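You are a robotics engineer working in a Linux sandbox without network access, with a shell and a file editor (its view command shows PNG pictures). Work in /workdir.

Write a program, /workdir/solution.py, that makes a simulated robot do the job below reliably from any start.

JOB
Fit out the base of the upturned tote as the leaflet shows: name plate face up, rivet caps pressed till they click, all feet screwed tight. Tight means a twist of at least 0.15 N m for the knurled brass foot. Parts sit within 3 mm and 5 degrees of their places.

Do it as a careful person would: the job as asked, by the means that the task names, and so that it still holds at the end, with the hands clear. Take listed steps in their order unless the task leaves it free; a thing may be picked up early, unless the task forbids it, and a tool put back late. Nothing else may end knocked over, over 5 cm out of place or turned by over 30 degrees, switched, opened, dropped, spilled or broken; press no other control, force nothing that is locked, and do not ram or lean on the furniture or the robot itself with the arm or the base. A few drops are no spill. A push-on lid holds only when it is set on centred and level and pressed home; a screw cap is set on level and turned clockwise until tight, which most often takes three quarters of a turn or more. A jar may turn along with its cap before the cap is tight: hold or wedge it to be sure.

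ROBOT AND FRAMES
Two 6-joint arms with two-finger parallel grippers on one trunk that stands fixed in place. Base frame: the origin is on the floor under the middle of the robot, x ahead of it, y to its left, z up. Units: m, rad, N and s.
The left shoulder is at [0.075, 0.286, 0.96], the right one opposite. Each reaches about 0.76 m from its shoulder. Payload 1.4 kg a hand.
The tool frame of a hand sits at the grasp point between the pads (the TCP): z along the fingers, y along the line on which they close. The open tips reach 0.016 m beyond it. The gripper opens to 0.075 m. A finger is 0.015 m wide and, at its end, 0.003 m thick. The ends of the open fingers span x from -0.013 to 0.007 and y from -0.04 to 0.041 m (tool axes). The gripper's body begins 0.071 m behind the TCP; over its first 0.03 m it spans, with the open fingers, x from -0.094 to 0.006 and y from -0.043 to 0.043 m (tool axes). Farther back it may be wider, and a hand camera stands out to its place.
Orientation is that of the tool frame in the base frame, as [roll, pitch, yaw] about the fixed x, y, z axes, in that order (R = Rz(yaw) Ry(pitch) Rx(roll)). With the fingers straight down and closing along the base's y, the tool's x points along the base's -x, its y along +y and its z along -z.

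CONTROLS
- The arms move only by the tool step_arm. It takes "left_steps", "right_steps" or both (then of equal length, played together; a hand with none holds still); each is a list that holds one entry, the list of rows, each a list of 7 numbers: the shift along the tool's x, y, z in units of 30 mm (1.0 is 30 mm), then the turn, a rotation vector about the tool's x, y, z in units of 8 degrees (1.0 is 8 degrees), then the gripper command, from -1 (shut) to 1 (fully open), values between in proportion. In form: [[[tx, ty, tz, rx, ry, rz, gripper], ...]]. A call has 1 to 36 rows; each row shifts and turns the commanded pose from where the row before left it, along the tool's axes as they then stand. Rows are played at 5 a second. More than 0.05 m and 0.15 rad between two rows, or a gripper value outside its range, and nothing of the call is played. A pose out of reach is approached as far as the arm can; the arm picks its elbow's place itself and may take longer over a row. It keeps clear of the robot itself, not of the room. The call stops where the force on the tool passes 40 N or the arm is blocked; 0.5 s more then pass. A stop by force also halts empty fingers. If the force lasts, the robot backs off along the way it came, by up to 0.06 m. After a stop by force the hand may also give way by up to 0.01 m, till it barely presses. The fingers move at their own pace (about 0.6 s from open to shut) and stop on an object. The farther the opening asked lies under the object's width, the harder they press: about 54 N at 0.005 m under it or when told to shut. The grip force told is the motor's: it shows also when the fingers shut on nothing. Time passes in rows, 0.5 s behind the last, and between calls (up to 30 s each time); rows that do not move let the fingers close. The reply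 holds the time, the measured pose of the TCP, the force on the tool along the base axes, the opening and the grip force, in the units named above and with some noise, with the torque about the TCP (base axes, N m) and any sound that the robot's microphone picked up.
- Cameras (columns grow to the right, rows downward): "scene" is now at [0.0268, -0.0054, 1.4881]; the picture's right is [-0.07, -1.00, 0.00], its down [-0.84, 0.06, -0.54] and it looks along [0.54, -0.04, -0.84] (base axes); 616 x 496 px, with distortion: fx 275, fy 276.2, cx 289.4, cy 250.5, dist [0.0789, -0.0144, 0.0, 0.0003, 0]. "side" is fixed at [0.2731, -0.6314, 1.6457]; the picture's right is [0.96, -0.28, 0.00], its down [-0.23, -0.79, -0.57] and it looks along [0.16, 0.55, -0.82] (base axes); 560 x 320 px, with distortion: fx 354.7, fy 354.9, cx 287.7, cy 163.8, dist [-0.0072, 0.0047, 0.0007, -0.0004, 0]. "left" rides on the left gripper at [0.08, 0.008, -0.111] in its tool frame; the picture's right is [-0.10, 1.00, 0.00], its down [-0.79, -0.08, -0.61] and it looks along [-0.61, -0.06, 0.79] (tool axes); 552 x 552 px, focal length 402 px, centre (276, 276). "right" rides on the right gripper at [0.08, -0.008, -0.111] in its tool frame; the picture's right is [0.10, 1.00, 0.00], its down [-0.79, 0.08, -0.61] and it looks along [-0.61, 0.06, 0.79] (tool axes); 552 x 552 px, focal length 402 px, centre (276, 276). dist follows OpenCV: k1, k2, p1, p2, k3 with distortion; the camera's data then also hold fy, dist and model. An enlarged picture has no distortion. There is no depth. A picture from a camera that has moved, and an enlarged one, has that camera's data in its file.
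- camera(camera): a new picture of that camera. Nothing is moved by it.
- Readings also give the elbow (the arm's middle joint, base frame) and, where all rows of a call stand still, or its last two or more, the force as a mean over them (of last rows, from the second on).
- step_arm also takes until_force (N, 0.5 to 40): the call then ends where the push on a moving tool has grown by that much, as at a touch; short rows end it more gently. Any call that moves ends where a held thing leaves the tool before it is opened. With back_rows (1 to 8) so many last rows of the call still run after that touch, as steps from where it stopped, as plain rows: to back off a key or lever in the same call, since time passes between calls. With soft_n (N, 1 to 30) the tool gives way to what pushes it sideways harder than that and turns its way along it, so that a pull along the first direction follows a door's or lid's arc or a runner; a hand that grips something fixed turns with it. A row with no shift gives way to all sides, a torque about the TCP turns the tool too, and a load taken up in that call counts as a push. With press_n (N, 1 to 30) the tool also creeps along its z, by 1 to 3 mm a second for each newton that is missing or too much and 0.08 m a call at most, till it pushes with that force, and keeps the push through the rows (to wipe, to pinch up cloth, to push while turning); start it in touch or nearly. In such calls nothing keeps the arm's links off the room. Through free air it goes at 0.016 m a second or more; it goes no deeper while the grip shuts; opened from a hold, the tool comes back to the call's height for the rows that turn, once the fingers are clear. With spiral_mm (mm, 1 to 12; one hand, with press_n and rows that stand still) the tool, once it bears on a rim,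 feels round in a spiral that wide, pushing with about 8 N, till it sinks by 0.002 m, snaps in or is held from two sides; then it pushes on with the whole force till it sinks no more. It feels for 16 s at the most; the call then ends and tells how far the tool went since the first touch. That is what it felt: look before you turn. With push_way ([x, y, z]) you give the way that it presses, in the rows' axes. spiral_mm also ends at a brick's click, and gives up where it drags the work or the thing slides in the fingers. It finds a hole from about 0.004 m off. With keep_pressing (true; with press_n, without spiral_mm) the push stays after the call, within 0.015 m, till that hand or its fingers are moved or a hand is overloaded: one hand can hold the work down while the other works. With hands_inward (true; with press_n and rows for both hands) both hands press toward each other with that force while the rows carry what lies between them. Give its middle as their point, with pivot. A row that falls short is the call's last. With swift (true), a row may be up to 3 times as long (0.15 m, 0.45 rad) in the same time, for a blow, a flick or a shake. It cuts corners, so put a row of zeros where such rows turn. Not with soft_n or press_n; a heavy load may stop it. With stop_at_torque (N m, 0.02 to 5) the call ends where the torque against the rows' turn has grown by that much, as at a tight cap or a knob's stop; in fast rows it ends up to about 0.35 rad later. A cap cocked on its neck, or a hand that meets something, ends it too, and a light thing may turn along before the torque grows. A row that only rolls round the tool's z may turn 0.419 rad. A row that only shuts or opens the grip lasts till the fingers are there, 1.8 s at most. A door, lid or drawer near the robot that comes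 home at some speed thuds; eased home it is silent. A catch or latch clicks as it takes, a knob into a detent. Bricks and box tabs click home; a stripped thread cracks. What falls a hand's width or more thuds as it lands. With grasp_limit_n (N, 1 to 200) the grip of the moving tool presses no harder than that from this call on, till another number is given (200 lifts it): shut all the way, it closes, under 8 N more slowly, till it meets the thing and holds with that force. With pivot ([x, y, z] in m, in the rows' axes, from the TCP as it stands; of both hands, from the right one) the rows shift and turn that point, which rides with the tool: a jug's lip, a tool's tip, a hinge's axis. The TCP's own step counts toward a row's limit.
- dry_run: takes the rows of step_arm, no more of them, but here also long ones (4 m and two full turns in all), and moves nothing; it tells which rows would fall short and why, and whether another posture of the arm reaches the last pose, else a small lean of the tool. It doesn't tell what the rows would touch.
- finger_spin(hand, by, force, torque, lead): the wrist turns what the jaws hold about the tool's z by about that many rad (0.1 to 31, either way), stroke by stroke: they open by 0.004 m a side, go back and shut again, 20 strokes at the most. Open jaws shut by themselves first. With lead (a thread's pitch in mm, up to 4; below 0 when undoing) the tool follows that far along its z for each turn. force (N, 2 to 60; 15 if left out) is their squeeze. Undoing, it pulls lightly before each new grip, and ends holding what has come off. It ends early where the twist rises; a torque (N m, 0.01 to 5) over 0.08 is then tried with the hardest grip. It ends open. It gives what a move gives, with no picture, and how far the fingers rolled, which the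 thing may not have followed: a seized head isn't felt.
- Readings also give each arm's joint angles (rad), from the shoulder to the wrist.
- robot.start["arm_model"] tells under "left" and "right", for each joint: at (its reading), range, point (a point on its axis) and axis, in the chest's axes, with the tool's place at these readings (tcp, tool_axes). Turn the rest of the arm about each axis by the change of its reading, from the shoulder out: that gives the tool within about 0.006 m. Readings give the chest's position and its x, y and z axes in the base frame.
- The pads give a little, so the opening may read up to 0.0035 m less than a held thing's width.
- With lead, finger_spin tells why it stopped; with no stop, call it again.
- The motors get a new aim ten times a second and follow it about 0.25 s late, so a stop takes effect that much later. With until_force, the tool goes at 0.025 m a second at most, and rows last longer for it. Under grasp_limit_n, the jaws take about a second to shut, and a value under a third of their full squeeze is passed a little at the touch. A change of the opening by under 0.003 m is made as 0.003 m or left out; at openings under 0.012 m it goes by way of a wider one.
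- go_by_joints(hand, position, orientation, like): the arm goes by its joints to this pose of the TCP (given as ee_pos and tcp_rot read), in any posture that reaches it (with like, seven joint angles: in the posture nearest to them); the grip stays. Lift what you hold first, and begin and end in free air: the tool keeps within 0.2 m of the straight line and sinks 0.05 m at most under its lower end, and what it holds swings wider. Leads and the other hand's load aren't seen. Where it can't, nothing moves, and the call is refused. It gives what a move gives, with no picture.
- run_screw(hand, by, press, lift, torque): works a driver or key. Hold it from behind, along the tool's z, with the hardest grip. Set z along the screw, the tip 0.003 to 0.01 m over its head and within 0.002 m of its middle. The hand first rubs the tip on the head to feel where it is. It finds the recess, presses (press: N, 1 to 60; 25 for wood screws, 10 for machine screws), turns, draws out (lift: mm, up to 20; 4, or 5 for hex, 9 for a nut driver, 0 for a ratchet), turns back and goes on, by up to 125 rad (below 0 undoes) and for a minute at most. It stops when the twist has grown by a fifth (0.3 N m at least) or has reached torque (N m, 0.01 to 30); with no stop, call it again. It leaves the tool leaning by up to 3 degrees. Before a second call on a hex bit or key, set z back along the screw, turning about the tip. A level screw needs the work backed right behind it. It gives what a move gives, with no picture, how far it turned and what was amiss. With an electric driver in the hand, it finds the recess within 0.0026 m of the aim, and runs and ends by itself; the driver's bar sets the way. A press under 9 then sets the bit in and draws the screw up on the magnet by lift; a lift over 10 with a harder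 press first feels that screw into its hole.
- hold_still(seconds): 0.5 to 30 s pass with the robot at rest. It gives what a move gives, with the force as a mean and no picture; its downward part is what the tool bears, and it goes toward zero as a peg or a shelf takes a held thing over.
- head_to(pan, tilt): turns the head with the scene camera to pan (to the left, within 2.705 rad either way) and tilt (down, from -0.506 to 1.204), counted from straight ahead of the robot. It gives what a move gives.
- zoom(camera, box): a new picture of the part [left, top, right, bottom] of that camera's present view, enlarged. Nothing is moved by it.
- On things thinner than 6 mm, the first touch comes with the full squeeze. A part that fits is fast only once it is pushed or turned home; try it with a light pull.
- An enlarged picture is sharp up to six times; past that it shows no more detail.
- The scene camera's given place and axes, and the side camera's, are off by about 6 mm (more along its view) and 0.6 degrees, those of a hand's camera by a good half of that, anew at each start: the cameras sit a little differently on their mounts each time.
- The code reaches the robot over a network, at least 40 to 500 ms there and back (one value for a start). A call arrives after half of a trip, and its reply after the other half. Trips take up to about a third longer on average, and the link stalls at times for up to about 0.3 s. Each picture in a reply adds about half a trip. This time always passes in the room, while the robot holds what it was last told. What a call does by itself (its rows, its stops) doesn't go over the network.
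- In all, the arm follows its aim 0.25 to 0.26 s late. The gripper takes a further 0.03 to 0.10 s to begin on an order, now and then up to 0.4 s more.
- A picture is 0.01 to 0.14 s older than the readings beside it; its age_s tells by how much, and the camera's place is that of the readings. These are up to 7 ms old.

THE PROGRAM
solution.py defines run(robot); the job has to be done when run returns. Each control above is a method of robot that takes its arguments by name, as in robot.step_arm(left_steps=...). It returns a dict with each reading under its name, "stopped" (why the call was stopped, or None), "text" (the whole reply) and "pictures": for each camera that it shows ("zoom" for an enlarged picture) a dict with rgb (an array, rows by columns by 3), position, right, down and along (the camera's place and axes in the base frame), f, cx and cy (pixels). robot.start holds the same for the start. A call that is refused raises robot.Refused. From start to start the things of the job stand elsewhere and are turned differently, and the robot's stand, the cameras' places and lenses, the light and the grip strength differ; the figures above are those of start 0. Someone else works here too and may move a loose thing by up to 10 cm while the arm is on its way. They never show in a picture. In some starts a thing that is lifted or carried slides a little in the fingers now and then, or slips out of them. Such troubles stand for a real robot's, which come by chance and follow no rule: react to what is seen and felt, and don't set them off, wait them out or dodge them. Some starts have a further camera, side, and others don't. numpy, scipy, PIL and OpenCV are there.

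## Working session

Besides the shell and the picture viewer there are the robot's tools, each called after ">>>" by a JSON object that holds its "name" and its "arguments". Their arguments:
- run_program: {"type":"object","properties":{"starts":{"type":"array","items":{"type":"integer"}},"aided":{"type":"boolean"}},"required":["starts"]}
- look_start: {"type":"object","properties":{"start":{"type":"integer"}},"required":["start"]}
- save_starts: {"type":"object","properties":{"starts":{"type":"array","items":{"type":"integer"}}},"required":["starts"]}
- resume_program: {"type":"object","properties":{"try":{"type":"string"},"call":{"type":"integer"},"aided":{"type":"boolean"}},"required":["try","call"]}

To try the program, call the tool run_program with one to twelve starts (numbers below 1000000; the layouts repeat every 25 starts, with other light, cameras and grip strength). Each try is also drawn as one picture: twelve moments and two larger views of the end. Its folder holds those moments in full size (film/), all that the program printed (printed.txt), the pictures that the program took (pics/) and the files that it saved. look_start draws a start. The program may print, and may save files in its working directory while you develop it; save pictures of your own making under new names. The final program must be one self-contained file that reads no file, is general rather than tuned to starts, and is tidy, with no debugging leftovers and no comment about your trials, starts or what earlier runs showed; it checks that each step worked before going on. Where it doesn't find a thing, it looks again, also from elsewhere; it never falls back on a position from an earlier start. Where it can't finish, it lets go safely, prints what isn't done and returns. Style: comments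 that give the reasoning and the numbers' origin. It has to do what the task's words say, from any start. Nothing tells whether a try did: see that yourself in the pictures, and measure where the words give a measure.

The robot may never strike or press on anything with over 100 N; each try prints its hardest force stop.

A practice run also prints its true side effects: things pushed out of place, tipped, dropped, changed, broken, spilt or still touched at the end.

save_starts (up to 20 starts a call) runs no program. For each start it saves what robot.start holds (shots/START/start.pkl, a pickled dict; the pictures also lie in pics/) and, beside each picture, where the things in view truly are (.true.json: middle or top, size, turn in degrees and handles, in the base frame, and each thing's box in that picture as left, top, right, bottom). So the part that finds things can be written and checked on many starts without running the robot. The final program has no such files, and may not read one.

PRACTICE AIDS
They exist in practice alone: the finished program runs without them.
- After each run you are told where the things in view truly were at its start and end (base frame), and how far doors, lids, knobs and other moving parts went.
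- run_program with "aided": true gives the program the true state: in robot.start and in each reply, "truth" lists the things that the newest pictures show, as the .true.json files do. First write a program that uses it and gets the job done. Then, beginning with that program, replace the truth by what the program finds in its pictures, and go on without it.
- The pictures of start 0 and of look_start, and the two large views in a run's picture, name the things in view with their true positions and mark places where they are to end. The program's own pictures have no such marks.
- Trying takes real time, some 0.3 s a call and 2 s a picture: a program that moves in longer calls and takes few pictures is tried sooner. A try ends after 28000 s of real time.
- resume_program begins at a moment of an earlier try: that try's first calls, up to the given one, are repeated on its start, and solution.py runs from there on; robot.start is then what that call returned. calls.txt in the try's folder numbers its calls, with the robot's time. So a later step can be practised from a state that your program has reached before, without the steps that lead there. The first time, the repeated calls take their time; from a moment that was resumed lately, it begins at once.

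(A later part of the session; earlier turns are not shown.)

```bash
cd /workdir && cat src/h_bench.py
```

```text
# ---------------------------------------------------------------------------------------------------------------
# What stands where, and which grips and stances there are
# ---------------------------------------------------------------------------------------------------------------
def box_round(kind, T, margin=0.002):
    """The upright box round a part."""
    level = flat(0, 0, 0, heading(T))
    corners = apply(inv(level) @ T, kind.corners)
    low, high = corners.min(0), corners.max(0)
    return box(level @ frame(p=(low + high) / 2), (high - low)[:2] / 2 + margin, low[2] - 0.01, high[2] + margin / 2)


def balls_round(kind, T):
    """Balls that cover a part."""
    reach = kind.half[0] - kind.half[1]
    centres = [(x, 0, kind.height / 2) for x in np.linspace(-reach, reach, 1 + int(reach / 0.008))]
    return np.c_[apply(T, centres), np.full(len(centres), kind.half[1] + 0.001)]


# The leaflet's steps in their order, with the seats on the tote. A foot's seat is where it sits before it is turned.
STEPS = {PLATE: [frame()], CAP: [frame(p=post + PLATE.height * UP) for post in POSTS],
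         RUNNER: [frame(p=(0, stud[1], 0)) for stud in STUDS[:2]], FOOT: [frame(p=stud + 0.0085 * UP) for stud in STUDS]}


class Bench:
    def __init__(self):
        self.board = None               # level frame, x along the board's length
        self.tote = None                # a Thing
        self.reserved = []              # boxes round the place that the tote is to be moved to
        self.loose = []                 # Things
        self.fitted = []                # (kind, pose on the tote)
        self.unfinished = False         # whether the last of these has yet to be pressed or screwed home

    def inside_board(self, p):
        """How far a point lies inside the board's edge."""
        return float((BOARD_HALF - np.abs(apply(inv(self.board), p)[:2])).min())

    def pins(self):
        return [(STUD, frame(p=p)) for p in STUDS] + [(POST, frame(p=p)) for p in POSTS]

    def landmarks(self):
        """The round things whose places on the tote are known: its bare pins, and finished caps and feet."""
        bare = [pin for pin in self.pins() if all(norm((pin[1] - at)[:2, 3]) > 0.01 for kind, at in self.fitted if kind.round)]
        return bare + [(kind, at) for kind, at in self.fitted[:len(self.fitted) - self.unfinished] if kind.round]

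    def tote_boxes(self, T, fitted):
        return ([box(T, PLINTH_HALF + 0.002, 0.7, PLINTH_Z), box(T, HANDLES_HALF, 0.7, HANDLES_Z),
                 box(T, TOTE_HALF + (0.002, 0.004), 0.7, T[2, 3])]
                + [box_round(kind, T @ at, 0.001) for kind, at in self.pins() + fitted])

    def fixtures(self):
        return [box(self.board @ frame(p=(x, y, 0)), half, 0.7, top) for x, y, half, top in FIXTURES]

    def small_boxes(self, without=None):
        return self.fixtures() + [box_round(part.kind, part.T) for part in self.loose if part is not without]

    def boxes(self, without=None, tote=True):
        """What is in a hand's way. One part may be left out: a loose one, or a fitted one by its pose."""
        if self.tote is None:           # till the bench has been seen, nothing on it is taken to be higher than the tote
            return FENCE + [box(flat(0.5, 0, 0, 0), (1, 1), 0.5, TOTE_Z + 0.02)]
        return (FENCE + [box(flat(0.5, 0, 0, 0), (1, 1), 0.5, TABLE_Z), box(self.board, BOARD_HALF, 0.5, BOARD_Z)]
                + self.tote_boxes(self.tote.T, [entry for entry in self.fitted if entry[1] is not without]) * tote
                + self.small_boxes(without))

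    def missing(self):
        """The kinds of which not all parts have been found."""
        found = [part.kind for part in self.loose] + [kind for kind, _ in self.fitted]
        return [kind for kind, seats in STEPS.items() if found.count(kind) < len(seats)]

    def taken(self, p):
        """Whether a point lies in a part that is already known, or in a pin."""
        known = [(part.kind, part.T) for part in self.loose]
        known += [(kind, self.tote.T @ at) for kind, at in self.pins() + self.fitted]
        return any(gap(np.r_[p, 0][None], [box_round(kind, T, 0.002)]) < 0.002 for kind, T in known)

    def behind_tote(self, eyes, points):
        """For each eye and each point, whether the tote stands between them."""
        eyes, points = apply(inv(self.tote.T), eyes)[:, None], apply(inv(self.tote.T), points)
        hidden = False
        for z in (0.005, -0.03, -0.065, -0.1):
            t = (z - points[:, 2:]) / np.maximum(eyes[..., 2:] - points[:, 2:], 1e-3)
            hidden = hidden | (t > 0.0)[..., 0] & (np.abs(points + t * (eyes - points))[..., :2] < TOTE_HALF + 0.004).all(-1)
        return hidden & (points[:, 2] < -0.01)

    def postures(self, kind, T):
        """How a part seen near T may lie, as (orientation, height of what it lies on, doubt of tilt, doubt of spin)."""
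        inside = self.inside_board(T[:3, 3])
        floors = [TOTE_Z] if T[2, 3] > 0.85 else [BOARD_Z] * (inside > -0.008) + [TABLE_Z] * (inside < 0.002)
        if not kind.round:
            R, on_slats = rot_z(heading(T)), gap(balls_round(kind, T), self.fixtures()) < -0.004
            levels = [REST_Z] if on_slats else floors + [TOTE_Z + pin.height for pin in (POST, STUD) if TOTE_Z in floors]
            # Or one end is propped up by about 12 mm: on a slat, a pin, the plinth or the board's edge.
            return ([(R, level, 0.01, 0.03) for level in levels]
                    + [(R @ rot([0, way * 0.006 / kind.half[0], 0]), floor, 0.06, 0.03) for floor in floors for way in (1, -1)])
        postures = [(rot([turn, 0, 0]), floor, 0.006, 0.0) for floor in floors for turn in (0, np.pi)]
        postures += [(rot_z(yaw) @ rot([0, tilt, 0]), floors[0], 0.04, 0.2)     # on its side, or on its shoulder
                     for yaw in YAWS[::3] for tilt in rad([90, 116 if kind is FOOT else 127])]
        if -0.02 < inside < 0.006:      # with one side on the board and the other on the table, a foot leans by 33 degrees
            p = apply(inv(self.board), T[:3, 3])
            axis = np.argmin(BOARD_HALF - np.abs(p[:2]))
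            postures.append((rot(np.cross(UP, self.board[:3, axis]) * np.sign(p[axis]) * rad(33)), TABLE_Z, 0.08, 0.08))
        return postures

    def recognise(self, kind, view, near, known=False):
        """(evidence, Thing) for the posture that best suits a picture of a part whose middle is expected at near. Some
        postures have the same outline; among those, the nearest to the expected one wins. If that is known from a better
        view, it takes clear evidence to overrule it."""
        eye, expected = view.T[:3, 3], near[:3, 2]

        def onto(T, floor):
            # Mostly along the line of sight; but in a flat view a millimetre of height would make many of distance.
            ray, up = unit(apply(T, (0, 0, kind.height / 2)) - eye), floor - lowest(kind, T)
            share = 1 / (1 + (0.5 / ray[2]) ** 2)
            return shifted(T, up * (share * ray / ray[2] + (1 - share) * UP))

        results = []
        for reach in (0.014, 0.006):    # the second round starts from the best of the first
            for R, floor, tilt, spin in self.postures(kind, near):
                part = Thing(kind, onto(frame(R, near[:3, 3] - R[:, 2] * kind.height / 2), floor), reach / 2, 0.003, tilt, spin)
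                T, _, share = fit_outline(kind, view, part.T, part.covariance, reach)
                level, afloat = tilt < 0.02, lowest(kind, T) - floor
                if kind.round:
                    score = evidence(kind, view, T) + 0.25 * max(0.0, T[:3, 2] @ expected) ** 2 - (afloat / 0.015) ** 2
                    score -= ((T[2, 2] - R[2, 2]) / 0.35) ** 2
                else:
                    score = 2.2 * share - (0.9 + (afloat / 0.015) ** 2 if level else 1.0 + (afloat / 0.006) ** 2)
                R = T[:3, :3] if not level else R if kind.round else rot_z(heading(T))
                part = Thing(kind, onto(frame(R, T[:3, 3]), floor), 0.001, 0.0005 + abs(afloat) / 2, tilt / 2, spin / 4)
                results.append((score, part))
            best = max(results, key=lambda result: result[0] + 0.4 * known * max(0.0, result[1].T[:3, 2] @ expected) ** 8)
            near = best[1].T @ frame(p=(0, 0, kind.height / 2))
        return best


HOVER = 0.028                           # every grip and every placing is come down to from this much higher
CLEAR = 0.005                           # between each open finger and the part
LEANS = rad(np.arange(-35, 46, 5))      # beyond these the finger rail or the camera would touch what the part lies on
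YAWS = rad(np.arange(-180, 180, 10))


def opening(kind):
    return 2 * (kind.half[1] + CLEAR)


def lean_cost(lean):
    """Leaning costs a little, and more once the camera's view gets too flat to show distance well."""
    return 0.3 * abs(lean) + 4 * max(0.0, lean - rad(25)) ** 2 + 4 * max(0.0, -lean - rad(20)) ** 2


def lean_in_hand(H):
    """The lean that the hand must have for a part that lies at H in it to be upright."""
    return float(np.arctan2(-H[0, 2], -H[2, 2]))


def lowest(kind, T):
    return float(apply(T, kind.corners)[:, 2].min())


def round_grip(kind, T, R):
    """Where a hand turned as R grips a round part at T: with the part's straight side as far inside the pads as can be,
    while the fingertips stay 1.5 mm off the floor and would not keep the part from being stood on its underside."""
    middle = apply(T, (0, 0, kind.band / 2))
    x, deep = np.meshgrid(np.arange(-0.005, 0.0061, 0.00025), np.arange(0.0005, 0.0051, 0.00025))
    limits = [(-R[2], middle[2] - lowest(kind, T) - 0.0015 - abs(R[2, 1]) * (opening(kind) / 2 + 0.003))]
    if -0.4 < T[2, 2] < 0.9:
        limits.append((-R.T @ T[:3, 2], kind.band / 2 + 0.0015))
    beyond = np.max([(side - x) * down[0] + deep * down[2] - room for down, room in limits for side in (-0.006, 0.007)], 0)
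    best = np.argmax(np.minimum(0.007 - x, x + 0.006) * deep - np.maximum(beyond, 0))
    return frame(R, middle - R @ vec(x.flat[best], 0, TIP_Z - deep.flat[best]))


def squared(kind, H):
    """How a part at H comes to lie when the pads close on it: midway between them and, if round, square to them."""
    middle = frame(p=(0.0 if kind.round else inv(H)[0, 3], 0, kind.band / 2))
    M = H @ middle
    turn = rot(np.cross(H[:3, 2], unit(H[:3, 2] * (1, 0, 1)))) if kind.round else np.eye(3)
    return frame(turn @ M[:3, :3], M[:3, 3] * (1, 0, 1)) @ inv(middle)


def slab_grip(kind, R, offset, under):
    """The tool in the frame of a plate or runner: its higher fingertip reaches that far under the underside."""
    corner = vec(np.interp(-R[2, 0], (-0.25, 0.25), (-0.006, 0.007)), 0, TIP_Z)
    dip = min((R @ vec(x, 0, TIP_Z))[2] for x in (-0.006, 0.007))
    p = vec(offset, 0, 0) - R @ corner
    return frame(R, (p[0], p[1], -under - dip - kind.half[1] * abs(R[2, 1])))


def strain(arm, P, width, boxes):
    """The cost of working at the tool pose P, come down to from above: infinite if out of reach or room, else it grows
    with a nearly straight elbow, a joint near its end, earlier setbacks there, and things close by. The fingertips may
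    brush what is below."""
    q = arm.solve(P, margin=0.06)
    if q is None or gap(arm_hull(arm, q, width, caution=0.06) + (0, 0, 0.0015, 0), boxes) < 0:
        return np.inf
    over = arm.solve(shifted(P, HOVER * UP), q)
    # Going by the motors' readings, the controls keep the hand's axis 77 mm from the robot's deck, and the camera 45 mm.
    body = [(-0.044, 0, z) for z in (-0.03, -0.09, -0.15)] + [(0.083, 0, -0.113)]
    body = np.c_[apply(arm.chain(q)[0], body), [0.085] * 3 + [0.055]]
    if over is None or gap(body, FENCE[:1]) < 0:
        return np.inf
    to_end = np.minimum(q - arm.limits[0], arm.limits[1] - q)[[3, 4, 5]].min()
    setbacks = sum(norm(unnudge(inv(P) @ other) / np.repeat((0.08, 0.5), 3)) < 1 for other in arm.setbacks)
    return (1.5 * max(0.0, 0.95 - min(q[2], over[2])) + 2 * max(0.0, 0.25 - to_end) + 0.7 * setbacks
            + 0.4 * (gap(arm_hull(arm, q, width, caution=0.15), boxes) < 0))


def cheapest(options, cost):
    """(total cost, option) of the best of the options (own cost, option), or (inf, None)."""
    best = (np.inf, None)
    for own, option in sorted(options, key=lambda entry: entry[0]):
        if own >= best[0]:
            break
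        total = own + cost(*option)
        if total < best[0]:
            best = (total, option)
    return best


def on_floor(kind, P, floor):
    """The tool pose P, raised if need be for the open fingertips to stay 1 mm over the floor; and by how much."""
    reach = opening(kind) / 2 + 0.003
    short = max(0.0, floor + 0.001 - apply(P, [(x, y, TIP_Z) for x in (-0.006, 0.007) for y in (-reach, reach)])[:, 2].min())
    return shifted(P, short * UP), short


def seat_stance(arm, kind, H, seat, tote, boxes):
    """(cost, pose on the tote) for setting a part that lies at H in the hand onto its seat, turned as is easiest."""
    if abs(lean_in_hand(H)) > rad(48):
        return np.inf, None
    turns = YAWS if kind.round else (0.0, np.pi)
    rolls = (0.0,) if kind.round else rad([0, -5, 5])       # the holes are wide enough for a slab to go on a little askew

    def cost(S):
        P, short = on_floor(kind, tote @ S @ inv(H), tote[2, 3])
        return np.inf if short > 0.0065 else 60 * short + strain(arm, P, opening(kind), boxes)

    # Parts fit either way round, but the name reads as in the leaflet if the plate is not turned about.
    total, option = cheapest([(3 * abs(roll) + (kind is PLATE and turn > 0), (seat @ frame(rot_z(turn) @ rot([roll, 0, 0])),))
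                              for turn in turns for roll in rolls], cost)
    return total + lean_cost(lean_in_hand(H)), option and option[0]


def grips(kind, T):
    """(cost, grip) of the ways to take a part that lies at T. A grip gives the tool's pose for the part's pose."""
    if kind.round:
        for yaw, lean, tilt in itertools.product(YAWS, LEANS, rad([0, -10, 10])):      # tilting gains 4 cm of room
            R = attitude(yaw, lean, tilt)
            askew = abs(R[:, 1] @ T[:3, 2])         # the pads want the part's axis square to their closing line
            if askew < (0.3 if abs(T[2, 2]) > 0.7 else 0.15):
                yield lean_cost(lean) + 4 * askew + 4 * abs(tilt), functools.partial(round_grip, kind, R=R)
        return
    floor = max([TABLE_Z] + [z for z in (BOARD_Z, TOTE_Z) if z < lowest(kind, T) + 0.003])
    # A runner is best taken somewhat toward the camera's end, which brings that end and its hole into the picture.
    offsets = ({0.035: 0.0, 0.065: 0.4, 0.0: 0.6, -0.035: 0.9, -0.065: 1.2, 0.088: 1.4, -0.088: 1.8} if kind is RUNNER
               else {0.0: 0.0, 0.028: 1.5, -0.028: 1.5})
    for back, (offset, cost) in itertools.product((0, np.pi), offsets.items()):
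        x = -offset * np.cos(back)
        under = min(0.0025, apply(T, (x, 0, 0))[2] - floor - 0.0005)
        for lean, tilt in itertools.product(LEANS, rad([0, -5, 5, -10, 10] if under > 0.002 else [0])):
            G = slab_grip(kind, attitude(back, lean, tilt), x, under)
            yield cost + lean_cost(lean) + 4 * abs(tilt), lambda T, G=G: T @ G


def stroke(arm, foot, boxes):
    """(cost, lean, first yaw, last yaw) of the best clockwise stroke on a foot; the longer and more upright the better."""
    azimuth = np.arctan2(*(foot[:3, 3] - arm.base)[1::-1])
    yaws = azimuth + YAWS[::-1]
    best = (np.inf, None, None, None)
    for lean in sorted(LEANS[4:-1], key=abs):
        if lean_cost(lean) + 1 > best[0]:
            break
        G = inv(foot) @ round_grip(FOOT, foot, attitude(0, lean))
        costs = np.array([strain(arm, foot @ frame(rot_z(yaw)) @ G, opening(FOOT), boxes) for yaw in yaws])
        for first, steps in itertools.product(range(len(yaws)), range(3, 16)):
            if first + steps < len(yaws):
                cost = lean_cost(lean) + np.sqrt(15 / steps) + costs[first:first + steps + 1].max()
                best = min(best, (cost, lean, yaws[first], yaws[first + steps]), key=lambda entry: entry[0])
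    return best


class Plan:
    """The best way to get a part to a seat: straight there, or first to a free spot on the mat. That serves to pass it to
    the other arm, to take it anew at a better lean, and to turn it over, since the hand can lean through 80 degrees
    between taking and setting down: from upside down onto its side, and from its side onto its underside."""
    DETOUR = 1.5                        # the cost of setting a part down and taking it again

    def __init__(self, boxes, bench, part, seat):
        self.boxes, self.bench, self.part, self.kind, self.seat = boxes, bench, part, part.kind, seat
        self.known = {}

    def recall(self, work, arm, H):
        key = work.__name__, arm, round(lean_in_hand(H) / rad(2.5)) if self.kind.round else H.round(3).tobytes()
            self.known[key] = work(arm, H)
        return self.known[key][0]

    def seating(self, arm, H):
        return seat_stance(arm, self.kind, H, self.seat, self.bench.tote.T, self.boxes[arm])

    def taking(self, T, onward):
        """(cost, (arm, grip)) of the best way to take the part at T and go on with it."""
        def cost(arm, grip):
            P = grip(T)
            own = strain(arm, P, opening(self.kind), self.boxes[arm])
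            return own + self.recall(onward, arm, squared(self.kind, inv(P) @ T)) if np.isfinite(own) else own

        near = [arm for arm in self.boxes if norm((T[:3, 3] - arm.base)[:2]) < 0.67 + self.kind.half[0]]
        return cheapest([(own, (arm, grip)) for own, grip in grips(self.kind, T) for arm in near], cost)

    def spots(self, arm):
        """(cost from there on, pose) of some roomy places on the mat, in easy reach of an arm and of the one nearest to
        the seat. Reach is easiest at 0.36 m."""
        if arm in self.known:
            return self.known[arm]
        bench, kind = self.bench, self.kind
        things = bench.tote_boxes(bench.tote.T, []) + bench.reserved + bench.small_boxes(self.part)
        nearest = min(self.boxes, key=lambda other: norm(other.base - (bench.tote.T @ self.seat)[:3, 3]))
        places = []
        for x, y, yaw in itertools.product(np.arange(-0.33, 0.34, 0.03), np.arange(-0.12, 0.13, 0.03),
                                           [0.0] if kind.round else rad([0, 30, -30])):
            T = bench.board @ flat(x, y, 0, yaw)
            balls = balls_round(kind, T)
            room = min(gap(balls, things), 0.03 + min(bench.inside_board(p) for p in balls[:, :3]) - kind.half[1])
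            if room > 0.035 or not kind.round and room > 0.012:
                awkward = sum(abs(norm((T[:3, 3] - either.base)[:2]) - 0.36) for either in (arm, nearest))
                places.append((3 * awkward + 10 * max(0.0, 0.08 - room), T))
        chosen = self.known[arm] = []
        for own, T in sorted(places, key=lambda place: place[0]):
            if len(chosen) < 7 and all(norm(unnudge(inv(T) @ other) * (1, 1, 1, 0, 0, 0.1)) > 0.05 for _, other in chosen):
                chosen.append((own / 3 + self.taking(T, self.seating)[0], T))
        return chosen

    def resting(self, arm, H):
        """(cost, the part's pose) for setting it down."""
        kind, options = self.kind, []

        def cost(S, again):
            P, short = on_floor(kind, S @ inv(H), BOARD_Z)
            if short > 0.006:
                return np.inf
            total = 100 * short + strain(arm, P, opening(kind), self.boxes[arm])
            if again is not None and np.isfinite(total):
                total += min(2.0, strain(arm, round_grip(kind, S, again), opening(kind), self.boxes[arm]))
            return total

        for onward, spot in self.spots(arm):
            if not kind.round:
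                options += [(onward, (spot @ flat(0, 0, 0, turn), None)) for turn in (0, np.pi)]
                continue
            for lean in LEANS:
                tilt = wrap(lean - lean_in_hand(H))
                # It tips into a steady posture. From about 110 degrees on, its heavy top takes it all the way over.
                quarters = int(abs(tilt) > rad(45)) + int(abs(tilt) > rad(107))
                own = onward + 0.2 * lean_cost(lean) + 2 * abs(abs(tilt) - quarters * np.pi / 2) + 1.5 * self.DETOUR * quarters
                own += 10 * max(0.0, abs(tilt) - rad(100)) * (quarters == 1)
                for yaw in YAWS[::2]:
                    S = frame(attitude(yaw, lean) @ H[:3, :3], spot[:3, 3])
                    again = attitude(yaw, LEANS[-1 if tilt > 0 else 0]) if quarters else None
                    options.append((own, (shifted(S, (BOARD_Z - lowest(kind, S)) * UP), again)))
        total, option = cheapest(options, cost)
        return self.DETOUR + total, option and option[0]

    def going_on(self, arm, H):
        """(cost, (whether to the seat, pose on the tote or on the mat)) for a part that lies at H in the hand."""
        cost, S = self.seating(arm, H)
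        detour = self.resting(arm, H) if cost > self.DETOUR + 1 else (np.inf, None)
        return (cost, (True, S)) if cost <= detour[0] else (detour[0], (False, detour[1]))
```

```bash
cd /workdir && cat src/i_hands.py src/g_parts.py
```

```text
# ---------------------------------------------------------------------------------------------------------------
# Moving and looking with one arm at a time
# ---------------------------------------------------------------------------------------------------------------
# Drawn back beside the trunk, out of the other arm's way and out of the scene camera's view of the bench.
PARKED = vec(-0.6, -0.25, 1.93, 1.46, 1.57, -0.6)
FINGERTIPS = [vec(0, 0, TIP_Z)]
STILL = np.eye(4)


class Hands(Rig):
    def __init__(self, robot):
        super().__init__(robot)
        self.bench = Bench()
        self.working = self.arms["left"]
        self.aim = None                 # the arm and tool pose last reached for
        self.held = None                # the part in the working hand, with its pose in the tool's frame when gripped
        self.H = None                   # its pose there when last seen
        self.taken_from = None          # and where it lay before
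        self.last_eye = None            # the arm and camera pose from which the tote was last seen

    def obstacles(self, arm, without=None, tote=True):
        other = next(a for a in self.arms.values() if a is not arm)
        balls = arm_hull(other, PARKED, JAW_OPEN)[:-4]
        low, high = (balls[:, :3] - balls[:, 3:]).min(0), (balls[:, :3] + balls[:, 3:]).max(0)
        return self.bench.boxes(without, tote) + [box(frame(p=(low + high) / 2), (high - low) / 2, low[2], high[2])]

    @staticmethod
    def angles(arm, P, seed):
        q = arm.solve(P, seed, margin=-0.12)
        if q is None:
            raise Trouble("a pose is out of reach")
        return q

    def go(self, arm, path):
        """Takes the tool through true poses, the first of which is where it is."""
        self.ease_off(arm)
        angles = [arm.q]
        for P in path:
            angles.append(self.angles(arm, P, angles[-1]))
        stopped = self.follow(arm, angles[1:])
        if stopped:
            raise Trouble(f"a move was stopped: {stopped}")

    def rise(self, arm, height=HOVER, step=0.01):
        self.go(arm, line(arm.tool, shifted(arm.tool, height * UP), step))

    def travel(self, arm, q):
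        for other in self.arms.values():
            if other is not arm and q is not PARKED:
                self.park(other)
        self.working = arm
        load = [balls_round(self.held.kind, self.H)] if self.held else []
        path = plan_route(arm, q, self.obstacles(arm), arm.width, load)
        if path is None:
            raise Trouble("there is no free way")
        arm.stray = np.zeros(3)
        stopped = self.follow(arm, path)
        if stopped:
            raise Trouble(f"the way was cut short: {stopped}")

    def park(self, arm):
        if np.abs(arm.q - PARKED).max() > 0.2:
            self.travel(arm, PARKED)

    def reach_for(self, arm, P):
        self.aim = arm, P
        q = arm.solve(P, margin=0.02)
        if q is None:
            raise Trouble("a pose is out of reach")
        self.travel(arm, q)
        self.settle(arm, P, 0.003, 0.004)

    def settle(self, arm, P, level=0.001, height=0.0015, points=FINGERTIPS):
        """Adds what is missing to the command until the points (tool's frame) lie as they do at P, within tolerances for
        sideways and for height. Moves scatter, so the later rounds do not chase all that is missing. A hand that has
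        fallen 12 mm behind, more than friction explains, is held up by something; adding more would push that away."""
        behind = np.zeros(3)
        for share in (1.0, 1.0, 0.7, 0.6, 0.6):
            now = arm.tool
            miss, turn = apply(P, points) - apply(now, points), rotvec(P[:3, :3] @ now[:3, :3].T)
            if np.linalg.norm(miss[:, :2], axis=1).max() < level and abs(miss[:, 2].mean()) < height and norm(turn) < 0.02:
                return
            if behind @ unit(miss.mean(0)) > 0.012:
                self.go(arm, line(now, shifted(now, -behind), 0.01))
                raise Trouble("the hand is held up")
            goal = frame(rot(share * turn) @ now[:3, :3], now[:3, 3] + share * (P - now)[:3, 3])
            self.go(arm, line(now, goal, 0.01))
            behind += (goal - arm.tool)[:3, 3]

    def jaws(self, arm, width, **options):
        self.play(arm, [STILL] * 3, [width] * 2, **options)

    def bear(self, arm, steps, point=(0, 0, 0), pull=(0, 0, 0), **options):
        """Plays steps (tool pose, downward force at a point of the tool). The soft joints would turn a plain push
        downward into a slide sideways, so each joint is told just what it will give under that force."""
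        path = [arm.q if arm.command is None else arm.command]
        for P, force in steps:
            q = self.angles(arm, P, arm.q)
            path.append(q + arm.give(q, apply(P, point), pull - force * UP))
        arm.command = path[-1]
        return self.follow(arm, path, 0.015, 0.1, **options)

    def ease_off(self, arm):
        if arm.command is not None:
            self.follow(arm, [arm.command, arm.q], 0.015, 0.1)
            arm.command = None

    def look(self, camera, box=None):
        view = super().look(camera, box)
        view.board = self.bench.board
        return view

    def look_at(self, arm, kind, T, margin):
        """A picture from the hand, enlarged round a part if that is small and wholly in view."""
        camera = arm.tool @ arm.camera_in_tool
        X = apply(inv(camera) @ T, (0, 0, kind.height / 2))
        focal, size = arm.lens
        uv, half = X[:2] / X[2] * focal + size / 2, max(size / 12, (kind.half[0] + margin) * focal / X[2])
        if not kind.round or np.abs(uv - size / 2).max() > size / 2 or half > size / 3:
            return self.look(arm.hand)
        uv = np.clip(uv, half, size - half)
        return self.look(arm.hand, [*(uv - half), *(uv + half)])

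    def identify(self, arm, kind, middle, known=False):
        """(evidence, Thing) for a part whose middle is expected at a pose. One that lies well off may be cut by the edge
        of the picture, so it gets another."""
        results = []
        for _ in range(2):
            view = self.look_at(arm, kind, middle @ frame(p=-kind.height / 2 * UP), 0.018)
            if known and kind.round and not results:
                self.find_stray(arm, view, Thing(kind, middle @ frame(p=-kind.height / 2 * UP), 0.007, 0.007, 0.006))
            results.append(self.bench.recognise(kind, view, middle, known))
            off = apply(results[-1][1].T, kind.height / 2 * UP) - middle[:3, 3]
            if not kind.round or norm(off) < 0.008 or results[-1][0] < -0.2:
                break
            middle = shifted(middle, off)
        return max(results, key=lambda result: result[0])

    def find_stray(self, arm, view, part):
        """Stretched far out, where its view is flat, an arm may be 1 cm off. A part whose place is known shows how far."""
        expected = part.T[:3, 3]
        if unit(view.T[:3, 3] - expected)[2] < 0.6 and part.refine(view, 0.014, 0.7) and norm(part.T[:3, 3] - expected) < 0.016:
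            self.note("stray", arm.hand, part.T[:3, 3] - expected)
            arm.stray = expected - part.T[:3, 3]
            view.T = self.calibration.camera(view)

    @staticmethod
    def gripping(arm, kind):
        return -0.0045 < arm.width - 2 * kind.half[1] < 0.004

    def see_held(self, arm, view=None):
        """Measures how the part lies in the hand. Each picture is weighed against how it was gripped, not against the
        pictures before, which all err alike. If it is not there, it has slid or swung round the pads."""
        part, kind = self.held, self.held.kind
        if not self.gripping(arm, kind):
            raise Trouble(f"the {kind.name} is not in the hand")
        view = view if view and not kind.round else self.look_at(arm, kind, arm.tool @ self.H, 0.010)
        tool = view.T @ inv(arm.camera_in_tool)
        T, covariance, share = fit_outline(kind, view, tool @ part.T, part.covariance, 0.002)
        if share < 0.8:
            loose = Thing(kind, part.T, 0.003, 0.003, 0.05, 0.05)
            pads = frame(p=(0, 0, TIP_Z - 0.002))
            fits = [fit_outline(kind, view, tool @ pads @ frame(rot([0, swing, 0])) @ inv(pads) @ self.H, loose.covariance, 0.006)
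                    for swing in (0, 0.1, -0.1, 0.2, -0.2, 0.35, -0.35)]
            best = max(fits, key=lambda fit: fit[2])
            if best[2] > share + 0.1:
                T, covariance, share = best
                part.T, part.covariance = inv(tool) @ T, covariance
                part.loosen(0.0005, 0.0005, 0.02, 0.02)
        if share < 0.5:
            raise Trouble(f"the {kind.name} cannot be made out in the hand")
        self.H = inv(tool) @ T
        self.note("held", round(share, 2), self.H[:3, 3], round(np.degrees(lean_in_hand(self.H)), 1))

    def fit_tote(self, view, tote, reach):
        """Takes in a picture of the tote: its seam, then each pin or fitted part. Returns how many of these it found."""
        seam = SEAM.fit(view, inv(view.T) @ tote.T)
        change = seam and unnudge(inv(tote.T) @ view.T @ seam[0])
        sides = seam[2] if seam and norm(change[:3]) < 0.016 else 0      # any farther, it is the second seam
        if sides:
            into_camera = adjoint(seam[0])
            information = into_camera.T @ seam[1] @ into_camera
            tote.covariance = np.linalg.inv(np.linalg.inv(tote.covariance) + information)
            tote.T = tote.T @ nudge(tote.covariance @ information @ change)
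        marks = sorted(self.bench.landmarks(), key=lambda mark: norm((tote.T @ mark[1])[:3, 3] - view.T[:3, 3]))
        return sides + sum(tote.refine(view, 0.002 if sides > 1 else reach, 0.75, mark) for mark in marks)

    def see_tote(self, arm):
        """Measures the tote as the arm finds it from where it stands now. What was seen from close by before still counts;
        what is left of the arm's error grows with the way since. Stretched far out, the arm may be 7 mm off in height,
        which in its flat view looks like 2 cm of distance; so a first look tries three heights."""
        view, tote = self.look(arm.hand), self.bench.tote
        way = 1.0 if not self.last_eye or self.last_eye[0] is not arm else norm(view.T[:3, 3] - self.last_eye[1][:3, 3])
        self.last_eye, bare = (arm, view.T), view.hidden.copy()
        if self.held:
            corners = view.project(apply(arm.tool @ self.H, self.held.kind.corners))
            cv2.fillConvexPoly(view.hidden, cv2.convexHull(corners.round().astype(np.int32)), 1)
        if way > 0.05:
            guesses = [Thing(None, flat(*tote.T[:2, 3], TOTE_Z + up, heading(tote.T)), 0.002, 0.0012, 0.004, 0.012)
                       for up in (0.0, 0.005, -0.005)]
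            found = [self.fit_tote(view, guess, 0.004) for guess in guesses]
            self.note("first", arm.hand, np.array(found) / 1000, np.array([(guess.T - tote.T)[:3, 3] for guess in guesses]))
            best = int(np.argmax(found + vec(1.5, 0, 0)))       # one find more may be chance
            if not found[best]:
                raise Trouble("the tote is not where it was")
            self.bench.tote = guesses[best]
        else:
            tote.loosen(0.0004 + 0.015 * way, 0.0003 + 0.01 * way, 0.002, 0.002)
            self.fit_tote(view, tote, 0.002)
        view.hidden = bare
        return view


# ---------------------------------------------------------------------------------------------------------------
# The parts, and fitting their outlines to pictures
# ---------------------------------------------------------------------------------------------------------------
def ring(radius, z, x=0.0, y=0.0, n=32):
    angles = np.arange(n) * 2 * np.pi / n
    return np.c_[x + radius * np.cos(angles), y + radius * np.sin(angles), np.full(n, z)]


class Kind:
    """A kind of part. Its frame lies in the middle of its underside, with x along its length."""

    def __init__(self, name, corners, rims, colour, spread, holes=(), face=None):
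        self.name = name
        self.corners = np.vstack(corners)       # their convex hull is the part's shape
        self.shown = np.vstack(face or corners)     # and this is what stands out of it in a picture
        self.half, self.height = self.corners[:, :2].max(0), self.corners[:, 2].max()
        self.band = self.corners[self.corners[:, 1] > self.half[1] - 1e-6, 2].max()    # height of its straight side
        self.rims = rims                        # circles (radius, z, x) that show while their face is toward the camera
        self.colour, self.spread = vec(*colour), vec(*spread)   # of (blue, yellow)
        self.holes = [vec(x, 0, 0) for x in holes]
        self.round = not holes

    def likeness(self, blue, yellow):
        d = (np.stack([blue, yellow], -1) - self.colour) / self.spread
        return 1 / (1 + (d ** 2).sum(-1) ** 2)


def slab(length, width, corner, *heights):
    return [ring(corner, z, sx * (length / 2 - corner), sy * (width / 2 - corner), 16)
            for sx in (-1, 1) for sy in (-1, 1) for z in heights]


def turned(*profile):
    return [ring(radius, z, n=48) for radius, z in profile]


FOOT = Kind("foot", turned((0.011, 0), (0.011, 0.0097), (0.0092, 0.013), (0.0054, 0.0157)), [(0.0037, 0, 0), (0.0105, 0, 0)],
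            (-1.0, 0.19), (0.75, 0.14))
CAP = Kind("cap", turned((0.0065, 0), (0.007, 0.0006), (0.007, 0.0077), (0.005, 0.010)),
           [(0.005, 0.010, 0), (0.0033, 0, 0), (0.0065, 0, 0)], (0.0, 0.0), (0.2, 0.07))
STUD = Kind("stud", turned((0.003, 0), (0.003, 0.0112), (0.002, 0.0128)), [(0.002, 0.0128, 0)], (0, 0), (1, 1))
POST = Kind("post", turned((0.0025, 0), (0.0025, 0.0074), (0.0016, 0.0091)), [(0.0016, 0.0091, 0)], (0, 0), (1, 1))
# The plate's polished sides mirror what it lies over, so only its face can be told from that.
PLATE = Kind("plate", slab(0.082, 0.024, 0.005, 0, 0.003), [(0.0033, 0.003, x) for x in (0.031, -0.031)],
             (-0.9, 0.17), (0.55, 0.11), (0.031, -0.031), slab(0.082, 0.024, 0.005, 0.0025))
RUNNER = Kind("runner", slab(0.204, 0.026, 0.008, 0, 0.005), [(0.0037, z, x) for x in (0.086, -0.086) for z in (0, 0.005)],
              (-0.42, -0.11), (0.3, 0.07), (0.086, -0.086))


def finger_mask(view, M, width):
    """The pixels that the fingers and their rail hide. M: the tool in the camera."""
    mask = np.zeros(view.light.shape, np.uint8)
    balls = hand_hull(round(width, 3))
    solid = balls[(balls[:, 3] == 0) & (balls[:, 2] > -0.06), :3]
    for block in (solid[(solid[:, 1] > 0) & (solid[:, 2] > -0.05)], solid[(solid[:, 1] < 0) & (solid[:, 2] > -0.05)],
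                  solid[solid[:, 2] < -0.05]):
        cv2.fillConvexPoly(mask, cv2.convexHull(view.pixels(apply(M, block)).round().astype(np.int32)), 1)
    return cv2.dilate(mask, np.ones((int(view.f / 130) * 2 + 1,) * 2))


def outline(kind, view, C):
    """Points (part's frame) on the part's outline and round its holes, and the way out of the part in the picture."""
    loops = [kind.shown[cv2.convexHull(view.pixels(apply(C, kind.shown)).astype(np.float32), returnPoints=False)[:, 0]]]
    eye = inv(C)[:3, 3]
    loops += [ring(radius, z, x, n=48) for radius, z, x in kind.rims if unit(eye - (x, 0, z))[2] * (1 if z else -1) > 0.1]
    points, normals, rims = [], [], []
    for i, loop in enumerate(loops):
        loop = np.vstack([loop, loop[:1]])
        uv = view.pixels(apply(C, loop))
        steps = np.diff(uv, axis=0)
        length = np.r_[0, np.cumsum(np.linalg.norm(steps, axis=1) + 1e-9)]
        at = (np.arange(n := (24 if i else 48) if kind.round else (12 if i else 120)) + 0.5) / n * length[-1]
        k = np.searchsorted(length, at) - 1
        t = ((at - length[k]) / np.diff(length)[k])[:, None]
        depth = apply(C, loop)[:, 2:]
        t = t * depth[k] / (t * depth[k] + (1 - t) * depth[k + 1])      # even in the picture, not on the part
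        across = steps[k, ::-1] * (1, -1) / np.diff(length)[k, None]
        outward = np.sign(((uv[k] - uv.mean(0)) * across).sum(1, keepdims=True)) * (-1 if i else 1)
        points.append(loop[k] * (1 - t) + loop[k + 1] * t)
        normals.append(across * outward)
        rims.append(np.full(n, i > 0))
    return np.vstack(points), np.vstack(normals), np.concatenate(rims)


def edge_profiles(kind, view, uv, normals, rims, offsets):
    """How much each place along each normal looks like the part's edge; NaN where it is hidden."""
    grid = uv[:, None] + offsets[None, :, None] * normals[:, None]
    blur = max(1.0, view.f / 800)
    at = {d: [view.sample(image, grid + d * blur * normals[:, None]) for image in (view.blue, view.yellow, view.light)]
          for d in (-2, -0.7, 0.7, 2)}
    change = np.sqrt(sum((w * (a - b)) ** 2 for w, a, b in zip((1, 3, 1 if kind.round else 0.4), at[-0.7], at[0.7])))
    if not kind.round:                  # the round parts mirror their surroundings, so any sharp edge may be theirs
        leaving = kind.likeness(*at[-2][:2]) - kind.likeness(*at[2][:2])
        change *= np.clip(np.where(rims[:, None], np.maximum(leaving, 2 * (at[-2][2] - at[2][2])), leaving), 0, 1)
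    return change + view.sample(np.where(view.hidden, np.nan, 0).astype(np.float32), grid)


def fit_outline(kind, view, T, covariance, reach):
    """Fits a part near the pose T, searching reach (m) to each side of its outline. Returns the pose, its covariance
    and the share of the visible outline that was found where it should be.

    A seventh unknown lets all edges lie up to 0.04 mm too far out or in, so that size is not trusted blindly for depth.
    """
    C0 = inv(view.T) @ T
    root = np.diag(np.full(7, 0.00004))
    root[:6, :6] = np.linalg.cholesky(covariance + 1e-14 * np.eye(6))
    u = np.zeros(7)
    for stage, window in enumerate((reach, 0.0015, 0.0008, 0.0005)):
        C = C0 @ nudge(root @ u)
        points, normals, rims = outline(kind, view, C)
        uv, scale = view.pixels(apply(C, points)), view.f / max(C[2, 3], 0.05)
        window = max(window * scale, 2.0)
        offsets = np.linspace(-1.5, 1.5, 61) * window
        profiles = edge_profiles(kind, view, uv, normals, rims, offsets)
        shown = np.isfinite(profiles[:, 27:34]).all(1) & ~view.behind_board(apply(C, points))
        profiles, expected = np.nan_to_num(profiles), np.zeros(len(uv))
        if stage == 0:                  # first the shift in the picture that suits the whole outline best
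            shifts = np.array(list(itertools.product(np.linspace(-window, window, 31), repeat=2)))
            index = np.round(shifts @ normals.T / window * 20 + 30).astype(int)
            soft = np.sqrt(cv2.GaussianBlur(profiles, (7, 1), 0))
            expected = normals @ shifts[soft[np.arange(len(uv)), index].sum(1).argmax()]
            window = max(0.4 * window, 2.0)
        weighted = profiles * np.exp(-0.5 * ((offsets - expected[:, None]) / window) ** 2)
        near_peak = np.abs(offsets - offsets[weighted.argmax(1), None])
        crest = np.where(near_peak < max(1.5, view.f / 600, 1.1 * (offsets[1] - offsets[0])), profiles, 0) ** 2
        found = (weighted.max(1) > 0.02) & shown
        if found.sum() < 10:
            return T, covariance, 0.0
        edges = uv + normals * (crest @ offsets / (crest.sum(1) + 1e-12))[:, None]

        def misses(u):
            return ((view.pixels(apply(C0 @ nudge(root @ u), points)) - edges) * normals).sum(1) + root[6] @ u * scale

        J = np.array([misses(u + 0.01 * d) - misses(u) for d in np.eye(7)]).T / 0.01
        for _ in range(6):              # Gauss-Newton with Cauchy weights; four neighbouring points count as one
            miss = misses(u)
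            noise = max(0.0001 * scale, 0.3, np.median(np.abs(miss[found])))
            weights = found / (noise ** 2 + miss ** 2) / 4
            information = J.T @ (J * weights[:, None]) + np.eye(7)
            u = u - np.linalg.solve(information, J.T @ (weights * miss) + u)
    tolerance = max(0.0004 * scale, 0.7) * (1 if kind.round else 1.8)       # a slab's chamfer shows light or dark
    share = (found & (np.abs(misses(u)) < tolerance)).sum() / max(shown.sum(), len(uv) / 3)
    return T @ nudge(root @ u), (root @ np.linalg.inv(information) @ root.T)[:6, :6], float(share)


def evidence(kind, view, T):
    """How well a picture bears out the pose T: +1 for an outline that is sharp all round and -1 for none, and half as much
    for each rim inside it. The rims tell apart postures that have the same outline. Shadows and sheen are not sharp."""
    C = inv(view.T) @ T
    points, normals, rims = outline(kind, view, C)
    uv, step = view.pixels(apply(C, points)), max(0.7, 0.0003 * view.f / max(C[2, 3], 0.05))
    profiles = edge_profiles(kind, view, uv, normals, rims, step * np.arange(-4, 4.1, 0.5))
    sharp = profiles[:, 6:11].max(1) - 1.3 * np.maximum(profiles[:, :4].mean(1), profiles[:, -4:].mean(1))
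    inside = ((uv[~rims] - uv[:, None]) * normals[~rims]).sum(2).min(1) > 3 * step
    bore = rims & (np.linalg.norm(points[:, :2], axis=1) < 0.004)       # it has two edges, so any strong one counts
    votes = np.clip(np.where(bore, profiles.max(1) / 0.16, sharp / np.where(rims, 0.04, 0.03)), 0, 2) - 1
    free = ~view.behind_board(apply(C, points))
    return float(np.nansum(votes[free & (inside | ~rims)]) / max((free & ~rims).sum(), 0.7 * (~rims).sum()))


def present(kind, view, T):
    """Whether a part whose outline fits at T is really there. A round outline also fits the shadow round a bare pin; but
    then the evidence is below zero and at most a third of the inside has the part's colour, against two thirds or more."""
    if not kind.round:
        return True
    uv = view.project(apply(T, ring(0.72 * kind.half[0], kind.band)))[None]
    shown = view.sample(view.hidden.astype(np.float32), uv) == 0
    colour = kind.likeness(view.sample(view.blue, uv), view.sample(view.yellow, uv))[shown]
    return shown.any() and evidence(kind, view, T) + 2 * colour.mean() > 0.6


class Thing:
    """A part, or the tote: its pose T, and the covariance of a small motion in its own axes."""

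    def __init__(self, kind, T, *doubt):
        self.kind, self.T, self.covariance = kind, T, np.zeros((6, 6))
        self.loosen(*doubt)

    def loosen(self, shift=0.0, height=0.0, tilt=0.0, spin=0.0):
        """Adds doubt: level shift, height, tilt, and spin about the vertical."""
        R = np.kron(np.eye(2), self.T[:3, :3])
        self.covariance = self.covariance + R.T @ np.diag(vec(shift, shift, height, tilt, tilt, spin) ** 2 + 1e-12) @ R

    def refine(self, view, reach, least=0.6, feature=None):
        """Takes in a picture of the thing, or of a feature (kind, pose) on it, if enough of the outline fits."""
        kind, at = feature or (self.kind, np.eye(4))
        into, back = adjoint(inv(at)), adjoint(at)
        T, covariance, share = fit_outline(kind, view, self.T @ at, into @ self.covariance @ into.T, reach)
        if share >= least:
            self.T, self.covariance = T @ inv(at), back @ covariance @ back.T
        return share >= least

    @property
    def tilt(self):
        return float(np.arccos(np.clip(self.T[2, 2], -1, 1)))

    @property
    def middle(self):
        return apply(self.T, (0, 0, self.kind.band / 2))
```

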